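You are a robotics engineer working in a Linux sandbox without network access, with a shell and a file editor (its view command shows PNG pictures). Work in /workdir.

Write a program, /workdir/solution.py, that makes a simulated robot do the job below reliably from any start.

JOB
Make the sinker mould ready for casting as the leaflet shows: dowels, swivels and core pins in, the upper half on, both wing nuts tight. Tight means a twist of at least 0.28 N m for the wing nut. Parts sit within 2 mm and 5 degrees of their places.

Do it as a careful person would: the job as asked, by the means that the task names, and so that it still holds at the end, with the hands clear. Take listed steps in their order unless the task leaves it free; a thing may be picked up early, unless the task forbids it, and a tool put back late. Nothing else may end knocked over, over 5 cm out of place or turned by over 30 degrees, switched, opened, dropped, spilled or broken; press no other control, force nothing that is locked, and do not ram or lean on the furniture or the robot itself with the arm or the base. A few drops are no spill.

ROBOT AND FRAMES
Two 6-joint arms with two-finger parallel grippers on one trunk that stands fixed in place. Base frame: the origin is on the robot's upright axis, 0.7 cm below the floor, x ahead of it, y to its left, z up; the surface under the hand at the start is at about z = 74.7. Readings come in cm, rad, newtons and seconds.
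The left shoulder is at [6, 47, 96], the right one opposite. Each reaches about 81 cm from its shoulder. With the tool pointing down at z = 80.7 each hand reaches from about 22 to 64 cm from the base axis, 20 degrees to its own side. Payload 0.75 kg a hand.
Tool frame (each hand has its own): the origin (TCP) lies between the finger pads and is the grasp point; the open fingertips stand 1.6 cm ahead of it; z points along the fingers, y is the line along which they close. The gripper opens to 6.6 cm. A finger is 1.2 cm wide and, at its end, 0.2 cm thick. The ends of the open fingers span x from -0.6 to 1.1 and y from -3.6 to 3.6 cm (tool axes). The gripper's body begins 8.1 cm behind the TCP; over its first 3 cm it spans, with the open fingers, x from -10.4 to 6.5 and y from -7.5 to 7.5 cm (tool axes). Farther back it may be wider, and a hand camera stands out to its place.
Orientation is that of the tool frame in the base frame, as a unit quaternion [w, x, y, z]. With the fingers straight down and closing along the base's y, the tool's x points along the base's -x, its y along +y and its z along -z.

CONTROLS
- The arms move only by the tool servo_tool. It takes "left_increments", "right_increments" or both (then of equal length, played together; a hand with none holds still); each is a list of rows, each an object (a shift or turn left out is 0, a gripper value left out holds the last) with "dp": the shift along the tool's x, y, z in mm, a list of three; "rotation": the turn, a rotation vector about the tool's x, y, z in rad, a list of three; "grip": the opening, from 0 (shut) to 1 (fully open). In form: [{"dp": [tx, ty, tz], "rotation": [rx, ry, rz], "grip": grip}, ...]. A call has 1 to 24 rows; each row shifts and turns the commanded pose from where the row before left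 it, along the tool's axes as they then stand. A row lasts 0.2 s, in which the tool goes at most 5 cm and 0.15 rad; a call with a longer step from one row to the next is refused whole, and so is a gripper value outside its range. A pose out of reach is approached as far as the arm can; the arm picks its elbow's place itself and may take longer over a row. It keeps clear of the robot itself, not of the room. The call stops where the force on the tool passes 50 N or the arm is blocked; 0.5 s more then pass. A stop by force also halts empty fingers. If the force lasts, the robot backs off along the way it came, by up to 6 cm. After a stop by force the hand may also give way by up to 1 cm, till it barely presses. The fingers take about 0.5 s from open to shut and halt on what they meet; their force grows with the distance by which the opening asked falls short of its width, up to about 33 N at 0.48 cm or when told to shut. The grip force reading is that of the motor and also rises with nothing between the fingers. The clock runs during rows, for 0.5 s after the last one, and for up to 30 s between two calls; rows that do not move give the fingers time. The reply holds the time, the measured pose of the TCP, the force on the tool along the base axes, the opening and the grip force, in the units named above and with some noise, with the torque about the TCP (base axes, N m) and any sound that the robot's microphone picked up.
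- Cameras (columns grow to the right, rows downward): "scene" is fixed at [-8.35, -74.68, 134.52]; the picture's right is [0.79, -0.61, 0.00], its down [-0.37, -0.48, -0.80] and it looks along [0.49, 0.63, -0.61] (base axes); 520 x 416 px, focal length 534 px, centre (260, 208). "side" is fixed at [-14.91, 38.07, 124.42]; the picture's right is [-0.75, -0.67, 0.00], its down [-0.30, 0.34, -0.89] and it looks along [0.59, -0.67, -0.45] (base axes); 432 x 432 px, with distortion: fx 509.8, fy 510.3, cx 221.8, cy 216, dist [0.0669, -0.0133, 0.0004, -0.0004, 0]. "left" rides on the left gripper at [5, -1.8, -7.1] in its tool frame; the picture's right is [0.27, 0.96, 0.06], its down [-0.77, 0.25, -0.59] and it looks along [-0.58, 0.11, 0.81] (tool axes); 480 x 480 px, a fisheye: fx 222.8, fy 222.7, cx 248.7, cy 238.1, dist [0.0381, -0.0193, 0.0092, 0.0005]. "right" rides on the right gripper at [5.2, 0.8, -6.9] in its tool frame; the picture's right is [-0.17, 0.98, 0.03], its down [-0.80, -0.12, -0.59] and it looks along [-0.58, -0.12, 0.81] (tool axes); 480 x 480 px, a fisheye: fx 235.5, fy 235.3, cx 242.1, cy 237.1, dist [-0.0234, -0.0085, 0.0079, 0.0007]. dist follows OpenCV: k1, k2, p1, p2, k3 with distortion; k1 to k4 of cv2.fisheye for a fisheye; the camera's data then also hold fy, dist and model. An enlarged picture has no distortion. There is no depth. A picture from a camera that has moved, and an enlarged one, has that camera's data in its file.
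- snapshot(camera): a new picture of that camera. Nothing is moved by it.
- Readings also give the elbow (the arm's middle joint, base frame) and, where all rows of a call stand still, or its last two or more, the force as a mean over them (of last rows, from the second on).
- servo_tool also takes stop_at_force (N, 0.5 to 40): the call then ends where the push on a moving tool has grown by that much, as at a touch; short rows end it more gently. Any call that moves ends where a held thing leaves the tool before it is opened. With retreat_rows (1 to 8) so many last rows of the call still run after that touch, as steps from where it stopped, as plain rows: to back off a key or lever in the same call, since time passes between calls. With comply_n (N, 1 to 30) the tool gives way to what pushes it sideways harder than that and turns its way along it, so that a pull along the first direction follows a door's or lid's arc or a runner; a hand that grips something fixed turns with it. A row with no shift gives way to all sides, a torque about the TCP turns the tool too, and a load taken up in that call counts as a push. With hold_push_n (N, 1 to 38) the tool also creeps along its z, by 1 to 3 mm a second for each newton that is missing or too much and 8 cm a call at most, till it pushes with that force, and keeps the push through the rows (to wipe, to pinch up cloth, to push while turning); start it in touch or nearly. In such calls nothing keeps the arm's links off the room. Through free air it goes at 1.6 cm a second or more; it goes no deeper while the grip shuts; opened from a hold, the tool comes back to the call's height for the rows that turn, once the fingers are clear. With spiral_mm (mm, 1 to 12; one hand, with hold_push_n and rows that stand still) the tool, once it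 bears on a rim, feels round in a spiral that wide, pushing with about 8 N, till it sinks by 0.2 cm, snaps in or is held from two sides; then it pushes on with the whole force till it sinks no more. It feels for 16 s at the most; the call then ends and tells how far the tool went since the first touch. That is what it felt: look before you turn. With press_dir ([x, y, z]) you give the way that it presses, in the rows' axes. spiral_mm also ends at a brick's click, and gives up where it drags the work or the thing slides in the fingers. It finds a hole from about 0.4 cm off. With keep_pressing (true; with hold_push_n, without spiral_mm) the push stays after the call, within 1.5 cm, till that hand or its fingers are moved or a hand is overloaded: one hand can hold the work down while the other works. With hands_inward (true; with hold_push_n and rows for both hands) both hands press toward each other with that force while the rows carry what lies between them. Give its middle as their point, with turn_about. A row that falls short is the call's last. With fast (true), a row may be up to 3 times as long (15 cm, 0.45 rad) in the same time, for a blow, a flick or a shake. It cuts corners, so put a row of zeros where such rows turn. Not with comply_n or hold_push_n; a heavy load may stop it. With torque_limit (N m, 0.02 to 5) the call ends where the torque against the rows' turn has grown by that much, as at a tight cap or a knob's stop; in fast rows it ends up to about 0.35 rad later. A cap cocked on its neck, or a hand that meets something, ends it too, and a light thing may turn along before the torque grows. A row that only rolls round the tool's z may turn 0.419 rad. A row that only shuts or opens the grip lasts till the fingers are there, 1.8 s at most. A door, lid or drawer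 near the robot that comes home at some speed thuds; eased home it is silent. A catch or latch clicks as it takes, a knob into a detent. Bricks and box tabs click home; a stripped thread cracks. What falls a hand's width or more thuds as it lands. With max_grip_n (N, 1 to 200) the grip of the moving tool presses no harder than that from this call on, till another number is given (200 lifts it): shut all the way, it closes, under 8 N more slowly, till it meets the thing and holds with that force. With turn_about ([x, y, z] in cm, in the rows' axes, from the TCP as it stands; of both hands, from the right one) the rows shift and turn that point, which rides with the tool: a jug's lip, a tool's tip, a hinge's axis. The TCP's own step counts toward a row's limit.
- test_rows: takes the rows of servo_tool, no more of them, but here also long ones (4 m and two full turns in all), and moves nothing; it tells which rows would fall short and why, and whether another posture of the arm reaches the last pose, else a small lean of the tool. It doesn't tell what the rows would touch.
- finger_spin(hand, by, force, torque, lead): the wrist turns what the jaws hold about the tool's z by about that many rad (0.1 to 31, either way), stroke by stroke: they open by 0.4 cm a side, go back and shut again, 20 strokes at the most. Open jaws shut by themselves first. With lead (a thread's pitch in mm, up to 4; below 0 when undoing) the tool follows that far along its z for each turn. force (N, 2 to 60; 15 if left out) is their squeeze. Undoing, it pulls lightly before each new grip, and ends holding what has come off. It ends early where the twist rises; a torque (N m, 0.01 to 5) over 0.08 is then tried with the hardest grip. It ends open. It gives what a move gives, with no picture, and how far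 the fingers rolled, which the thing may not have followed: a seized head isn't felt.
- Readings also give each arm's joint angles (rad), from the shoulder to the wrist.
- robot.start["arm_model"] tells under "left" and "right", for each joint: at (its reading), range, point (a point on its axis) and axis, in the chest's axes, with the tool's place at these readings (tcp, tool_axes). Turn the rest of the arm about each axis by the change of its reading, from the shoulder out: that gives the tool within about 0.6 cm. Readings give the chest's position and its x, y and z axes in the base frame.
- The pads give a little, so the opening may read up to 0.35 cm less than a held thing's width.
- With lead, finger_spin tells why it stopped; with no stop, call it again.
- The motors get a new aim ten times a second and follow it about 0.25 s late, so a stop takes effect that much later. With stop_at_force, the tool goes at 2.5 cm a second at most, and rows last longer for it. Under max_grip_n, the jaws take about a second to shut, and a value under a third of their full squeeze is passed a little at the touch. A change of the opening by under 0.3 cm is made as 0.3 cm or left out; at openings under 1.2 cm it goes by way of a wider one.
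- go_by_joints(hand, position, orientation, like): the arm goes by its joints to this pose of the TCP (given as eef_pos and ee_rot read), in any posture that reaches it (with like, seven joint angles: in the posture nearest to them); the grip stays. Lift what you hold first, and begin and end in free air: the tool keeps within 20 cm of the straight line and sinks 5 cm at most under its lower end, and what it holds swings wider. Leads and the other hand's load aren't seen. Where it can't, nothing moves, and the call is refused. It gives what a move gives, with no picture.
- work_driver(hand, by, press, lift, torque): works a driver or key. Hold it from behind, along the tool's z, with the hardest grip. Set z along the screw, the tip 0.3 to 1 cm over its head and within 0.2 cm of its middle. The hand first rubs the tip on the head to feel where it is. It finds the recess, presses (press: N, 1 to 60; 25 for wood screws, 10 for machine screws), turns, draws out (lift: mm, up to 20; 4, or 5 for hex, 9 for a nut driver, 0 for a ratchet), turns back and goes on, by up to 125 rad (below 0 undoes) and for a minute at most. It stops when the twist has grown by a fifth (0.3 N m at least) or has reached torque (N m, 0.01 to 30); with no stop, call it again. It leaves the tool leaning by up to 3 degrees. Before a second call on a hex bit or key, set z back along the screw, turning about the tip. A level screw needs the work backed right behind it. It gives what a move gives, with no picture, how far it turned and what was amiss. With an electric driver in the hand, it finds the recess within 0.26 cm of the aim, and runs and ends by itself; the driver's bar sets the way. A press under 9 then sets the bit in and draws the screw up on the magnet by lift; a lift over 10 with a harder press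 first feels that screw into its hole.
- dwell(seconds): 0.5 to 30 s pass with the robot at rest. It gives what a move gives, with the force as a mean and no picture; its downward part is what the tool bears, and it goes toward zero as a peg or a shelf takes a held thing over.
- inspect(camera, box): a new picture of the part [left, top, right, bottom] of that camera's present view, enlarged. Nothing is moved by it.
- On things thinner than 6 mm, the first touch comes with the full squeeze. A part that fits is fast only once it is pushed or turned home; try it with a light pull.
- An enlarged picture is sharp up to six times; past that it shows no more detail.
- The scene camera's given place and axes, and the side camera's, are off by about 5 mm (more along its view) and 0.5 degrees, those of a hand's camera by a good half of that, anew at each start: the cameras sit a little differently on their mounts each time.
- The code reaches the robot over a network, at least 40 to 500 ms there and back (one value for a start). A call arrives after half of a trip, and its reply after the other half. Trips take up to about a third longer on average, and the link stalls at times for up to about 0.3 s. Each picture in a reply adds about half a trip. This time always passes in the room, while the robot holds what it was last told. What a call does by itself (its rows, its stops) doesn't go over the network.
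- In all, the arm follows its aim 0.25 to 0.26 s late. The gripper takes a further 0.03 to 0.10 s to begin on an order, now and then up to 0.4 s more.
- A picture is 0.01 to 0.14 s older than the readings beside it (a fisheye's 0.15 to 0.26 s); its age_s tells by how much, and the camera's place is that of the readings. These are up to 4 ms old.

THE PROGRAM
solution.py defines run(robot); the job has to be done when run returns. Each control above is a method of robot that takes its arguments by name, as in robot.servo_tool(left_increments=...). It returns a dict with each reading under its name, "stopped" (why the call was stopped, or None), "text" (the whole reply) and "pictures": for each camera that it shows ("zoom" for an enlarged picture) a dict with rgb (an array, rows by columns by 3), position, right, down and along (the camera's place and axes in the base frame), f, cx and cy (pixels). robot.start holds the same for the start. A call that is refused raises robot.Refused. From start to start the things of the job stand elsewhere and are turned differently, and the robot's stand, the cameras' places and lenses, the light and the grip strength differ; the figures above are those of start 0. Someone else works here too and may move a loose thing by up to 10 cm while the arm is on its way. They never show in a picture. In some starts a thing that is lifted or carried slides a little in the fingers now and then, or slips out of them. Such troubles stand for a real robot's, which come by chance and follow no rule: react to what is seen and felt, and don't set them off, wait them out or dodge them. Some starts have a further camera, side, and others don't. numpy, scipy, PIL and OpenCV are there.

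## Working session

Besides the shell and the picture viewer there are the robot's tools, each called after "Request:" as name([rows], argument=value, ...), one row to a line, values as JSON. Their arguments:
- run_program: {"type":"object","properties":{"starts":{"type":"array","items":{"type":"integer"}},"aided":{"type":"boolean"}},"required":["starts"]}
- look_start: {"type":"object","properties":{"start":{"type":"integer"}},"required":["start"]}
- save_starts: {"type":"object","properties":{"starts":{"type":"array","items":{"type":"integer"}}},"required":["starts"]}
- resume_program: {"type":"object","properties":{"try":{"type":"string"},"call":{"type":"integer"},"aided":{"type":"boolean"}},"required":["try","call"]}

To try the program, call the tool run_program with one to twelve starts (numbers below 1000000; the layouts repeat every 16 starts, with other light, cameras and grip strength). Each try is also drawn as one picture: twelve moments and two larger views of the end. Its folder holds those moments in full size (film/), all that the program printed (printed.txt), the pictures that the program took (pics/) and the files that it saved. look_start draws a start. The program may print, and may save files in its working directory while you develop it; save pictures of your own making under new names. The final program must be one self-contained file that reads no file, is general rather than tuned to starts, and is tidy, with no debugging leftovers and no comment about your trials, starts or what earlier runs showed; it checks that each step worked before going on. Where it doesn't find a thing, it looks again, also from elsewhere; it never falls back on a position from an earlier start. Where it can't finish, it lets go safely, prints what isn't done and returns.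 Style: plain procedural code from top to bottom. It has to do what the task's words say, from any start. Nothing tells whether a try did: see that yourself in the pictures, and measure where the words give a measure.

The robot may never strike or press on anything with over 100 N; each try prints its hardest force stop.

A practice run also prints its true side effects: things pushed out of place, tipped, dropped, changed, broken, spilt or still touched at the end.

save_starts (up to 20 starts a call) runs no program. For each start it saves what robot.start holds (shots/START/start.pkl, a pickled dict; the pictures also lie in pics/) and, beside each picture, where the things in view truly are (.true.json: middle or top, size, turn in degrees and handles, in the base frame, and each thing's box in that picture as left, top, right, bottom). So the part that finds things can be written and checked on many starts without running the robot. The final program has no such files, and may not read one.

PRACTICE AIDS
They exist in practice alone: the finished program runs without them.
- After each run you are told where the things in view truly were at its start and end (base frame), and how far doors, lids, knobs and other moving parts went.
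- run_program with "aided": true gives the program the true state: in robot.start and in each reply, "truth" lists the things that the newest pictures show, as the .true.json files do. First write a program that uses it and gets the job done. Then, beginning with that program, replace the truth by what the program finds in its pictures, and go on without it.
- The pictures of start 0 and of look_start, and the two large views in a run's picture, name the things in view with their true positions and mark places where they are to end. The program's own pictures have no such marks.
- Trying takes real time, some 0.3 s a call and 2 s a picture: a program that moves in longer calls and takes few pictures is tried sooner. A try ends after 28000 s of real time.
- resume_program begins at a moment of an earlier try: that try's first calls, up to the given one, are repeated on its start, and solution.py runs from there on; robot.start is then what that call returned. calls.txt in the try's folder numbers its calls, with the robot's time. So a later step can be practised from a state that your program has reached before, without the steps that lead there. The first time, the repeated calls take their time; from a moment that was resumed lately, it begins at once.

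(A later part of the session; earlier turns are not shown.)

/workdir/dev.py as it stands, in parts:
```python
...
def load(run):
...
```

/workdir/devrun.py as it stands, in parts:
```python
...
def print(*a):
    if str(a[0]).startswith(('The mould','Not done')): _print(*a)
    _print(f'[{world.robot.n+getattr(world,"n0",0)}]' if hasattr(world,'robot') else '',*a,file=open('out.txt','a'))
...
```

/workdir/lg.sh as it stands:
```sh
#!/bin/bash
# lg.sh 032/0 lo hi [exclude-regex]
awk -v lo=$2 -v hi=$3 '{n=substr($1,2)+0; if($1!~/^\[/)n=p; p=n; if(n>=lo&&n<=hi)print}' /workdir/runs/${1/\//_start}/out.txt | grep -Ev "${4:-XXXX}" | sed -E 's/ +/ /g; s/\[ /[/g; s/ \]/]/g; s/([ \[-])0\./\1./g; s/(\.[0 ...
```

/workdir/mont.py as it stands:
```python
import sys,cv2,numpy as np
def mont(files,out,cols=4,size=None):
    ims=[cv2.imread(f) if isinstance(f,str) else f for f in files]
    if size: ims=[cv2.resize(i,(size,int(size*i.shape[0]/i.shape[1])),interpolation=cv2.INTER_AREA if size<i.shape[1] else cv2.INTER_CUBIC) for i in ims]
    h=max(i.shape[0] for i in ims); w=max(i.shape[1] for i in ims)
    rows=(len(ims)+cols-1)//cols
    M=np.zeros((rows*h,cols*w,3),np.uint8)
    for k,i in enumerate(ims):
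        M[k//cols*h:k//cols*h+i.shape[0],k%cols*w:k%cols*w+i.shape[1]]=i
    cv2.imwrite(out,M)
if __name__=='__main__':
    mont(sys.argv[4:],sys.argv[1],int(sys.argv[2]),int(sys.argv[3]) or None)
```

```bash
cd /workdir && cat dv.py devtail.py; cat dev.py
```

```text
"""offline helpers"""
import dev,cv2,numpy as np,sol,glob,pickle,sys
from sol import *
from mont import mont
np.set_printoptions(precision=3,suppress=True,linewidth=200)
def views(run):
    L=dev.load(run); pic={e[0]:e[3]['pictures']['zoom'] for e in L if e[1]=='inspect' and 'zoom' in e[3]['pictures']}; out=[]
    for e in L:
        if e[1]=='note' and 'view' in e[2]:
            out.append(SimpleNamespace(n=e[0],pic=pic[e[0]],**e[2]))
    return out
def V(x):
    world.size=x.size; return make_view(x.pic,x.pose)
def rect(v,P,hx,hy,k,step=.5):
    xs=np.arange(-hx*k,hx*k)/k; ys=-np.arange(-hy*k,hy*k)/k
    X,Y=np.meshgrid(xs,ys); im=sample(v.rgb,pixels(v,apply(P,np.stack([X,Y,0*X],-1)*world.size)))[:,:,::-1].copy()
    im=(255*(im/255.)**.7).astype(np.uint8); o=im.copy()
    for g in np.arange(-12,12.01,step):
        c=(255,255,0) if abs(g-round(g))<.01 else (255,128,128)
        cv2.line(o,(int(round((g+hx)*k)),0),(int(round((g+hx)*k)),9999),c,1); cv2.line(o,(0,int(round((hy-g)*k))),(9999,int(round((hy-g)*k))),c,1)
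    im=cv2.addWeighted(im,.65,o,.35,0); cv2.circle(im,(int(hx*k),int(hy*k)),3,(0,0,255),-1); return im
def draw(v,items,k=1,text=None,gamma=.8):
    im=cv2.resize((255*(v.rgb[:,:,::-1]/255.)**gamma).astype(np.uint8),None,fx=k,fy=k,interpolation=cv2.INTER_CUBIC)
    for outline,P in items:
        for s in trace(v,outline,P)[1]:
            if abs(s).max()<5000: cv2.circle(im,tuple(int(x) for x in np.round(((s+.5)*k-.5)*4)),4,(0,255,0),-1,cv2.LINE_AA,2)
    if text: cv2.putText(im,text,(4,16),0,.55,(0,0,0),3); cv2.putText(im,text,(4,16),0,.55,(0,255,255),1)
    return im
import json
def load_ck(i,name='sur',pat='01[56]'):
    r=glob.glob(f'runs/{pat}_start{i}')[0]; world.__dict__.clear(); world.__dict__.update(pickle.load(open(glob.glob(r+f'/ck_*_{name}.pkl')[0],'rb'))); return r
def truth(i):
    seen={}
    for f in glob.glob(f'/workdir/shots/{i}/pics/*.true.json')+glob.glob(f'/workdir/shots/{i+16}/pics/*.true.json'):
        for t in json.load(open(f))['things']:
            if not any(k[0]==t['name'] and norm(np.subtract(k[1],t['centre'])[:2])<2.5 for k in seen): seen[t['name'],tuple(t['centre'])]=t
    A,B=[inv(a.base) for a in world.arms]; W=frame((A[:3,3]+B[:3,3])/2,UP*(yaw_of(A)+yaw_of(B))/2); out=[]
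    for t in seen.values():
        P=inv(W)@frame(t['centre'],UP*np.radians(t['yaw'])); P[2,3]=BENCH*world.size; out.append((t['name'],P))
    return out

_run=run
def run(robot):
    import traceback; t=_time.time()
    try: _run(_dev.Rec(robot))
    except Exception: print(traceback.format_exc()); _print('CRASH',traceback.format_exc()[-300:])
    print('real',round(_time.time()-t),'cpu',round(_time.process_time()))
"""Development helpers: recording proxy."""
import pickle, time, numpy as np, cv2
class Rec:
    def __init__(s, robot, fn='log.pkl'):
        s._r=robot; s.start=robot.start; s.Refused=robot.Refused; s._f=open(fn,'wb'); s.n=0
        s._dump('start',{},robot.start,0)
    def _dump(s,name,kw,r,dt):
        r=dict(r); r['pictures']={c:{k:v for k,v in p.items() if k!='rgb'} for c,p in r.get('pictures',{}).items()}
        pickle.dump((s.n,name,kw,r,dt),s._f); s._f.flush()
    def note(s,**kw): pickle.dump((s.n,'note',kw,{},0),s._f); s._f.flush()
    def __getattr__(s,name):
        f=getattr(s._r,name)
        def g(**kw):
            t=time.time(); s.n+=1
            try: r=f(**kw)
            except s.Refused as e:
                s._dump(name,kw,{'refused':str(e)},time.time()-t); raise
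            s._dump(name,kw,r,time.time()-t)
            for p in r.get('pictures',{}).values(): p['n']=s.n
            s.last=r
            return r
        return g

import glob, os
class Lazy(dict):
    def __missing__(s,k):
        if k=='rgb': return cv2.imread(s['file'])[:,:,::-1].copy()
        raise KeyError(k)
def load(run):
    if not os.path.isdir(str(run)): run=glob.glob('/workdir/runs/%03d_*'%int(run))[0]
    out=[]; f=open(run+'/log.pkl','rb')
    files=sorted((int(os.path.basename(x).split('_')[0]),os.path.basename(x)[:-4].split('_')[1],x) for x in glob.glob(run+'/pics/*.png'))
    by={}
    for n,c,x in files: by.setdefault(c,[]).append(x)
    while True:
        try: e=pickle.load(f)
        except Exception: break
        for c,p in list(e[3].get('pictures',{}).items()):
            p=Lazy(p); p['file']=by[c].pop(0) if by.get(c) else None; p['n']=e[0]; e[3]['pictures'][c]=p
        out.append(e)
    return out
```

```bash
cd /workdir && ./lg.sh 033/0 140 259 "seen" ; echo; ./lg.sh 033/9 155 196 "seen"
```

```text
[140] settle [.016 -.037 .048] [.4 -.5 -.] -.9
[141] gripped .59 .73 [-.005 .04 .048] [-.035 .025 -.048 -.007 .008 .]
[143] held [-.027 -.01 -.014 .01 .011 -.] 1.0 1.0 .59 w [.028 .005 .014] ('T', [32.5, -3.9, 80.1], -64.0, 1)
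[145] held [.006 .018 .008 -.016 -.007 -.001] 1.0 1.0 .59 w [-.016 -.01 -.008] ('T', [47.0, -19.2, 81.2], 11.0, 1)
[146] mould [.015 -.034 .009 .002 .001 .] .99
[147] settle [.087 -.223 -.492] [-.4 -.5 .1] .4
[148] settle [-.049 .02 -.133] [-.1 -.5 .2] .8
[150] press 10 [.017 -.003 -.199] -.312 [1.6, .2, 12.2]
[151] press 15 [.03 -.017 -.18] -.492 [2.1, 1.5, 18.8]
[152] press 20 [.091 -.069 -.2] -.692 [2.2, 1.0, 20.2]
[158] mould [-.054 -.024 -.033 .003 .002 -.002] .85
[158] top [. -.051 2.164] .74 2.3 ('T', [47.3, -19.5, 78.0], 11.0, 1)
[160] settle [-.058 -.034 -.012] [.1 .1 -.] .5
[162] press 8 [.026 .022 .048] 2.182 [-.8, -.5, 13.3]
[163] press 20.0 [.073 -.167 .002] 2.134 [.5, -.4, 21.4]
[164] press 32.0 [.227 -.151 -.159] 1.924 [3.0, .8, 29.5]
[165] press 39.5 [.223 -.11 -.211] 1.663 [4.9, 2.7, 31.3]
[166] press 45.92 [.211 -.071 -.029] 1.584 [2.3, .6, 38.9]
[167] press 46 [.21 -.061 .04] 1.574 [1.9, .4, 46.3]
[172] mould [-.039 -.031 -.04 .003 .002 -.001] .85
[172] top [. -.059 1.509] .76 1.61 ('T', [47.3, -19.5, 77.4], 11.0, 4)
[172] PLAN dowel right .16 final .73 [-.07 .5 1.93 .45 .78 1.2] [.67 .94 .99 .31 1.1 1.9] [-6.3 1.9]
[177] settle [.126 -.048 -.051] [-.1 -.1 .2] 1.0
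[178] settle [-.038 -.11 -.181] [-.2 -. -.3] 1.8
[179] settle [-.038 -.11 -.181] [-.2 -. -.3] .2
[180] settle [-.051 .191 .16] [-.4 -.3 .6] -.3
[181] settle [-.043 -.13 -.012] [-.7 -.3 .5] -.7
[182] settle [.001 .032 -.05] [-.2 -.4 .1] -1.0
[183] gripped .59 .73 [.017 -.032 -.047] [-.01 -.072 .06 .007 .009 .003]
[185] held [-.041 -.02 .189 -.004 -.005 -.002] .5 .59 .59 w [-.02 -.019 -.193] ('T', [45.1, -43.2, 80.2], -10.0, 1)
[187] held [.024 .005 .01 -. .001 .001] .75 .75 .62 w [-.027 -.002 -.002] ('T', [48.2, -6.3, 80.7], -7.0, 1)
[188] mould [-.005 -.021 -.043 -. -.002 .002] .99
[189] settle [-.225 .158 .053] [.8 .5 .] 1.0
[190] settle [.284 -.386 -.47] [-.3 -.5 -.4] -.2
[191] settle [.051 -.094 -.145] [-. -.3 -1.] 1.0
[192] settle [-.073 .097 -.141] [.4 .1 -1.2] .6
[193] settle [.033 -.116 -.045] [-.2 -.3 -1.] -.6
[194] settle [-.151 .157 .319] [.4 . -.9] -.2
[195] settle [.1 -.092 -.335] [.2 -.2 -.9] -1.9
[196] settle [-.174 .14 .38] [.3 .1 -.8] .6
[197] settle [.001 .146 .196] [.2 -.1 -.8] -1.4
[198] settle [.131 .014 -.115] [.1 -.2 -.8] -1.2
[199] settle [.093 .046 -.183] [.1 -.1 -.9] -.5
[201] press 10 [.038 -.046 -.308] -.486 [3.5, 4.2, 8.0]
[202] press 15 [.053 -.04 -.259] -.745 [5.0, 4.3, 14.4]
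[203] press 20 [.189 -.017 -.218] -.963 [6.5, 4.9, 19.5]
[209] mould [.027 -.042 -.029 . -. -.] .95
[209] top [-. .023 2.109] .76 2.24 ('T', [48.0, -5.9, 78.1], -6.0, 5)
[212] settle [-.188 .003 .108] [.3 .6 .1] .1
[213] settle [-.006 -.041 -.002] [.3 .2 -.] -.8
[215] press 8 [-.091 .009 -.02] 2.252 [2.2, 2.5, 15.0]
[216] press 20.0 [-.122 -.06 .04] 2.243 [-.7, -.6, 21.9]
[217] press 32.0 [-.107 -.028 -.05] 2.142 [1.7, 4.0, 31.0]
[218] press 38.6 [-.097 -.027 .05] 2.143 [7.4, 6.0, 35.0]
[219] press 42.80 [-.101 -.019 .01] 2.102 [2.6, 3.5, 37.4]
[220] press 45.56 [-.107 -.035 .02] 2.072 [2.5, 4.4, 38.5]
[221] press 46 [-.105 -.044 .04] 2.062 [3.5, 3.1, 37.9]
[222] press 46 [-.108 -.035 .04] 2.052 [6.0, 4.2, 36.8]
[223] press 46 [-.108 -.045 .03] 2.032 [6.7, 6.0, 36.7]
[228] mould [-.005 -.04 -.014 .001 .001 -.001] .96
[228] top [-. -.062 1.94] .54 2.06 ('T', [48.0, -5.8, 77.8], -7.0, 3)
[230] settle [-.303 .076 .38] [.3 .6 -.] .1
[231] settle [-.23 .113 .389] [.4 .4 .1] -.5
[232] settle [.037 .033 .079] [.4 -.1 -.3] -.8
[234] press 8 [.09 -.092 .05] 1.993 [1.8, 2.1, 8.8]
[235] press 20.0 [.148 -.091 .069] 2.012 [4.5, 3.2, 17.5]
[236] press 32.0 [.161 -.089 .05] 2.012 [4.6, 5.2, 25.5]
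[237] press 41.9 [.157 -.067 -.] 1.962 [7.5, 5.6, 39.7]
[242] mould [.011 -.058 -.02 .001 .001 -.001] .95
[242] top [-. -.059 1.793] .62 1.91 ('T', [48.0, -5.8, 77.8], -7.0, 4)
[244] settle [-.085 .104 .292] [.2 .7 .] 1.1
[245] settle [-.048 .058 .281] [.3 .5 .1] -1.0
[246] settle [.016 -.103 -.038] [.1 .3 .1] -.9
[247] settle [-.097 -.012 -.019] [.3 .6 .2] -1.4
[249] press 8 [-.039 .073 .06] 1.964 [-.7, -1.9, 9.1]
[250] press 20.0 [.025 -.002 -.] 1.913 [2.8, 2.8, 25.1]
[251] press 30.14 [.088 .004 .001] 1.864 [.0, .2, 28.2]
[252] press 38.42 [.096 .036 -.071] 1.743 [1.6, 1.7, 32.9]
[253] press 43.88 [.094 .027 -.05] 1.643 [7.2, 6.5, 36.2]
[254] press 46 [.088 .046 .011] 1.604 [1.0, 1.5, 45.3]
[259] mould [-.003 -.059 -.006 .002 .001 -.001] .95
[259] top [.001 -.057 1.571] .85 1.67 ('T', [48.0, -5.8, 77.4], -8.0, 2)
[259] PLAN swivel right .0 final .82 [.51 .62 1.7 . .83 -2.23] [.73 .79 1.28 -.01 1.09 .78] [. -1.5]

[155] settle [.036 -.053 .06] [-.4 .6 -.3] .7
[156] gripped .63 .75 [.036 .053 .06] [-.043 .065 -.059 .009 -.01 .005]
[158] held [.003 -.029 .008 .018 .034 -.001] 1.0 1.0 .63 w [-.003 -.029 -.008] ('T', [49.1, 17.5, 78.1], -125.0, 0)
[160] held [.008 .022 -.005 -.013 -.007 .001] 1.0 1.0 .63 w [-.021 .01 .005] ('T', [39.8, 17.8, 80.1], -81.0, 3)
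[161] mould [-.005 .033 -.04 -. -. -.] .88
[162] settle [-.044 -.025 -.468] [.1 .2 .2] .9
[163] settle [-.085 -.066 -.297] [-.2 .5 .2] .8
[164] settle [.092 .059 .032] [-.3 .6 .4] -.4
[165] settle [.049 .018 .053] [-.5 .9 .] .4
[167] press 10 [.063 .16 -.01] .007 [3.4, -1.5, 16.0]
[168] rub [.017 .121 .199 .002 -.002 -.002] .056 [-3.6, 2.0, 6.6]
[169] press 10 [.018 .128 -.017] .039 [-.2, 1.7, 16.6]
[171] rub [-.039 -.055 .037 .001 .001 -.004] -.074 [-.4, .3, -3.5]
[172] press 10 [-.065 -.086 -.231] -.305 [-.1, .7, 14.6]
[173] press 15 [-.042 -.076 -.206] -.511 [2.3, -2.7, 15.8]
[174] press 20 [-.052 -.092 -.081] -.593 [2.3, -1.4, 21.0]
[180] mould [.053 .029 -.049 -. -.001 -.] .81
[180] top [. -.056 2.314] .66 2.39 ('T', [39.8, 17.8, 76.8], -80.0, 2)
[182] settle [.042 .126 -.066] [.1 -.2 -.] 1.0
[183] settle [-.032 .039 -.075] [-. . .3] -.2
[185] press 8 [-.137 -.045 .021] 2.292 [-2.0, 1.9, 15.3]
[186] press 20.0 [-.184 -.078 -.109] 2.133 [.2, .7, 22.7]
[187] press 31.58 [-.183 -.074 .019] 2.102 [1.1, .3, 32.6]
[188] press 37.22 [-.187 -.096 .03] 2.082 [2.1, -2.3, 32.5]
[189] press 42.92 [-.175 -.132 .009] 2.04 [1.4, -1.7, 38.6]
[190] press 44.96 [-.178 -.111 .031] 2.021 [2.2, -1.7, 38.3]
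[191] press 46 [-.169 -.103 .009] 1.98 [2.0, -.9, 39.7]
[196] mould [.067 .045 -.043 -. -.002 .] .81
[196] top [. -.047 1.922] .41 1.99 ('T', [39.8, 17.8, 76.5], -81.0, 4)
[196] TROUBLE the dowel is not home
```

```bash
cd /workdir && python3 -c "
import json,glob,collections
names=collections.defaultdict(list)
for i in range(16):
    seen={}
    for f in glob.glob(f'shots/{i}/pics/*.true.json'):
        for t in json.load(open(f))['things']: seen[t['name'],tuple(t['centre'])]=t
    for t in seen.values(): names[t['name']].append((i,t))
for n,v in names.items(): print(n,len(v),v[0])
"
python3 -c "
from mont import mont
import cv2,glob
mont([cv2.imread(glob.glob(f'shots/{i}/pics/*scene.png')[0]) for i in (0,1,3,7,12,15)],'tmp/a.png',3,520)"
```

```text
upper mould half 16 (0, {'name': 'upper mould half', 'centre': [39.0, 8.0, 75.5], 'size': [18.4, 5.3, 1.7], 'yaw': 17.0, 'tilt': 0, 'foot_top_z': [74.7, 76.4], 'box': [273, 112, 319, 228]})
black dowel pin 32 (0, {'name': 'black dowel pin', 'centre': [32.4, -3.9, 76.1], 'size': [0.8, 0.8, 2.8], 'yaw': -64.0, 'tilt': 0, 'foot_top_z': [74.7, 77.5], 'box': [222, 109, 231, 115]})
brass swivel 48 (0, {'name': 'brass swivel', 'centre': [32.4, -8.0, 75.1], 'size': [1.2, 4.1, 0.8], 'yaw': 121.0, 'tilt': 0, 'foot_top_z': [74.7, 75.5], 'box': [191, 92, 210, 120]})
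red core pin 32 (0, {'name': 'red core pin', 'centre': [40.9, -30.7, 75.3], 'size': [1.3, 7.8, 1.3], 'yaw': -97.0, 'tilt': 0, 'foot_top_z': [74.7, 76.0], 'box': [69, 119, 87, 164]})
wing nut 32 (0, {'name': 'wing nut', 'centre': [33.0, -12.7, 75.6], 'size': [3.6, 1.6, 1.9], 'yaw': 6.0, 'tilt': 0, 'foot_top_z': [74.7, 76.5], 'box': [163, 93, 178, 118]})
dowel block 16 (0, {'name': 'dowel block', 'centre': [47.8, -33.5, 75.3], 'size': [6.8, 3.0, 1.3], 'yaw': -137.0, 'tilt': 180, 'foot_top_z': [74.7, 76.0], 'box': [55, 153, 89, 195]})
red hook tin 6 (0, {'name': 'red hook tin', 'centre': [36.9, -66.7, 75.5], 'size': [5.4, 5.4, 1.7], 'yaw': -58.0, 'tilt': 0, 'foot_top_z': [74.7, 76.4]})
leaflet 9 (0, {'name': 'leaflet', 'centre': [68.4, -22.9, 87.9], 'size': [42.0, 19.3, 26.5], 'yaw': -88.0, 'tilt': 0, 'foot_top_z': [74.7, 101.2], 'box': [64, 243, 217, 414]})
blue jig pack 2 (1, {'name': 'blue jig pack', 'centre': [41.8, -42.8, 75.4], 'size': [11.7, 4.2, 1.6], 'yaw': -36.0, 'tilt': 0, 'foot_top_z': [74.6, 76.2]})
silver thumb nut 2 (7, {'name': 'silver thumb nut', 'centre': [55.1, 34.0, 74.0], 'size': [1.9, 1.9, 1.9], 'yaw': -162.0, 'tilt': 0, 'foot_top_z': [73.1, 75.0]})
```

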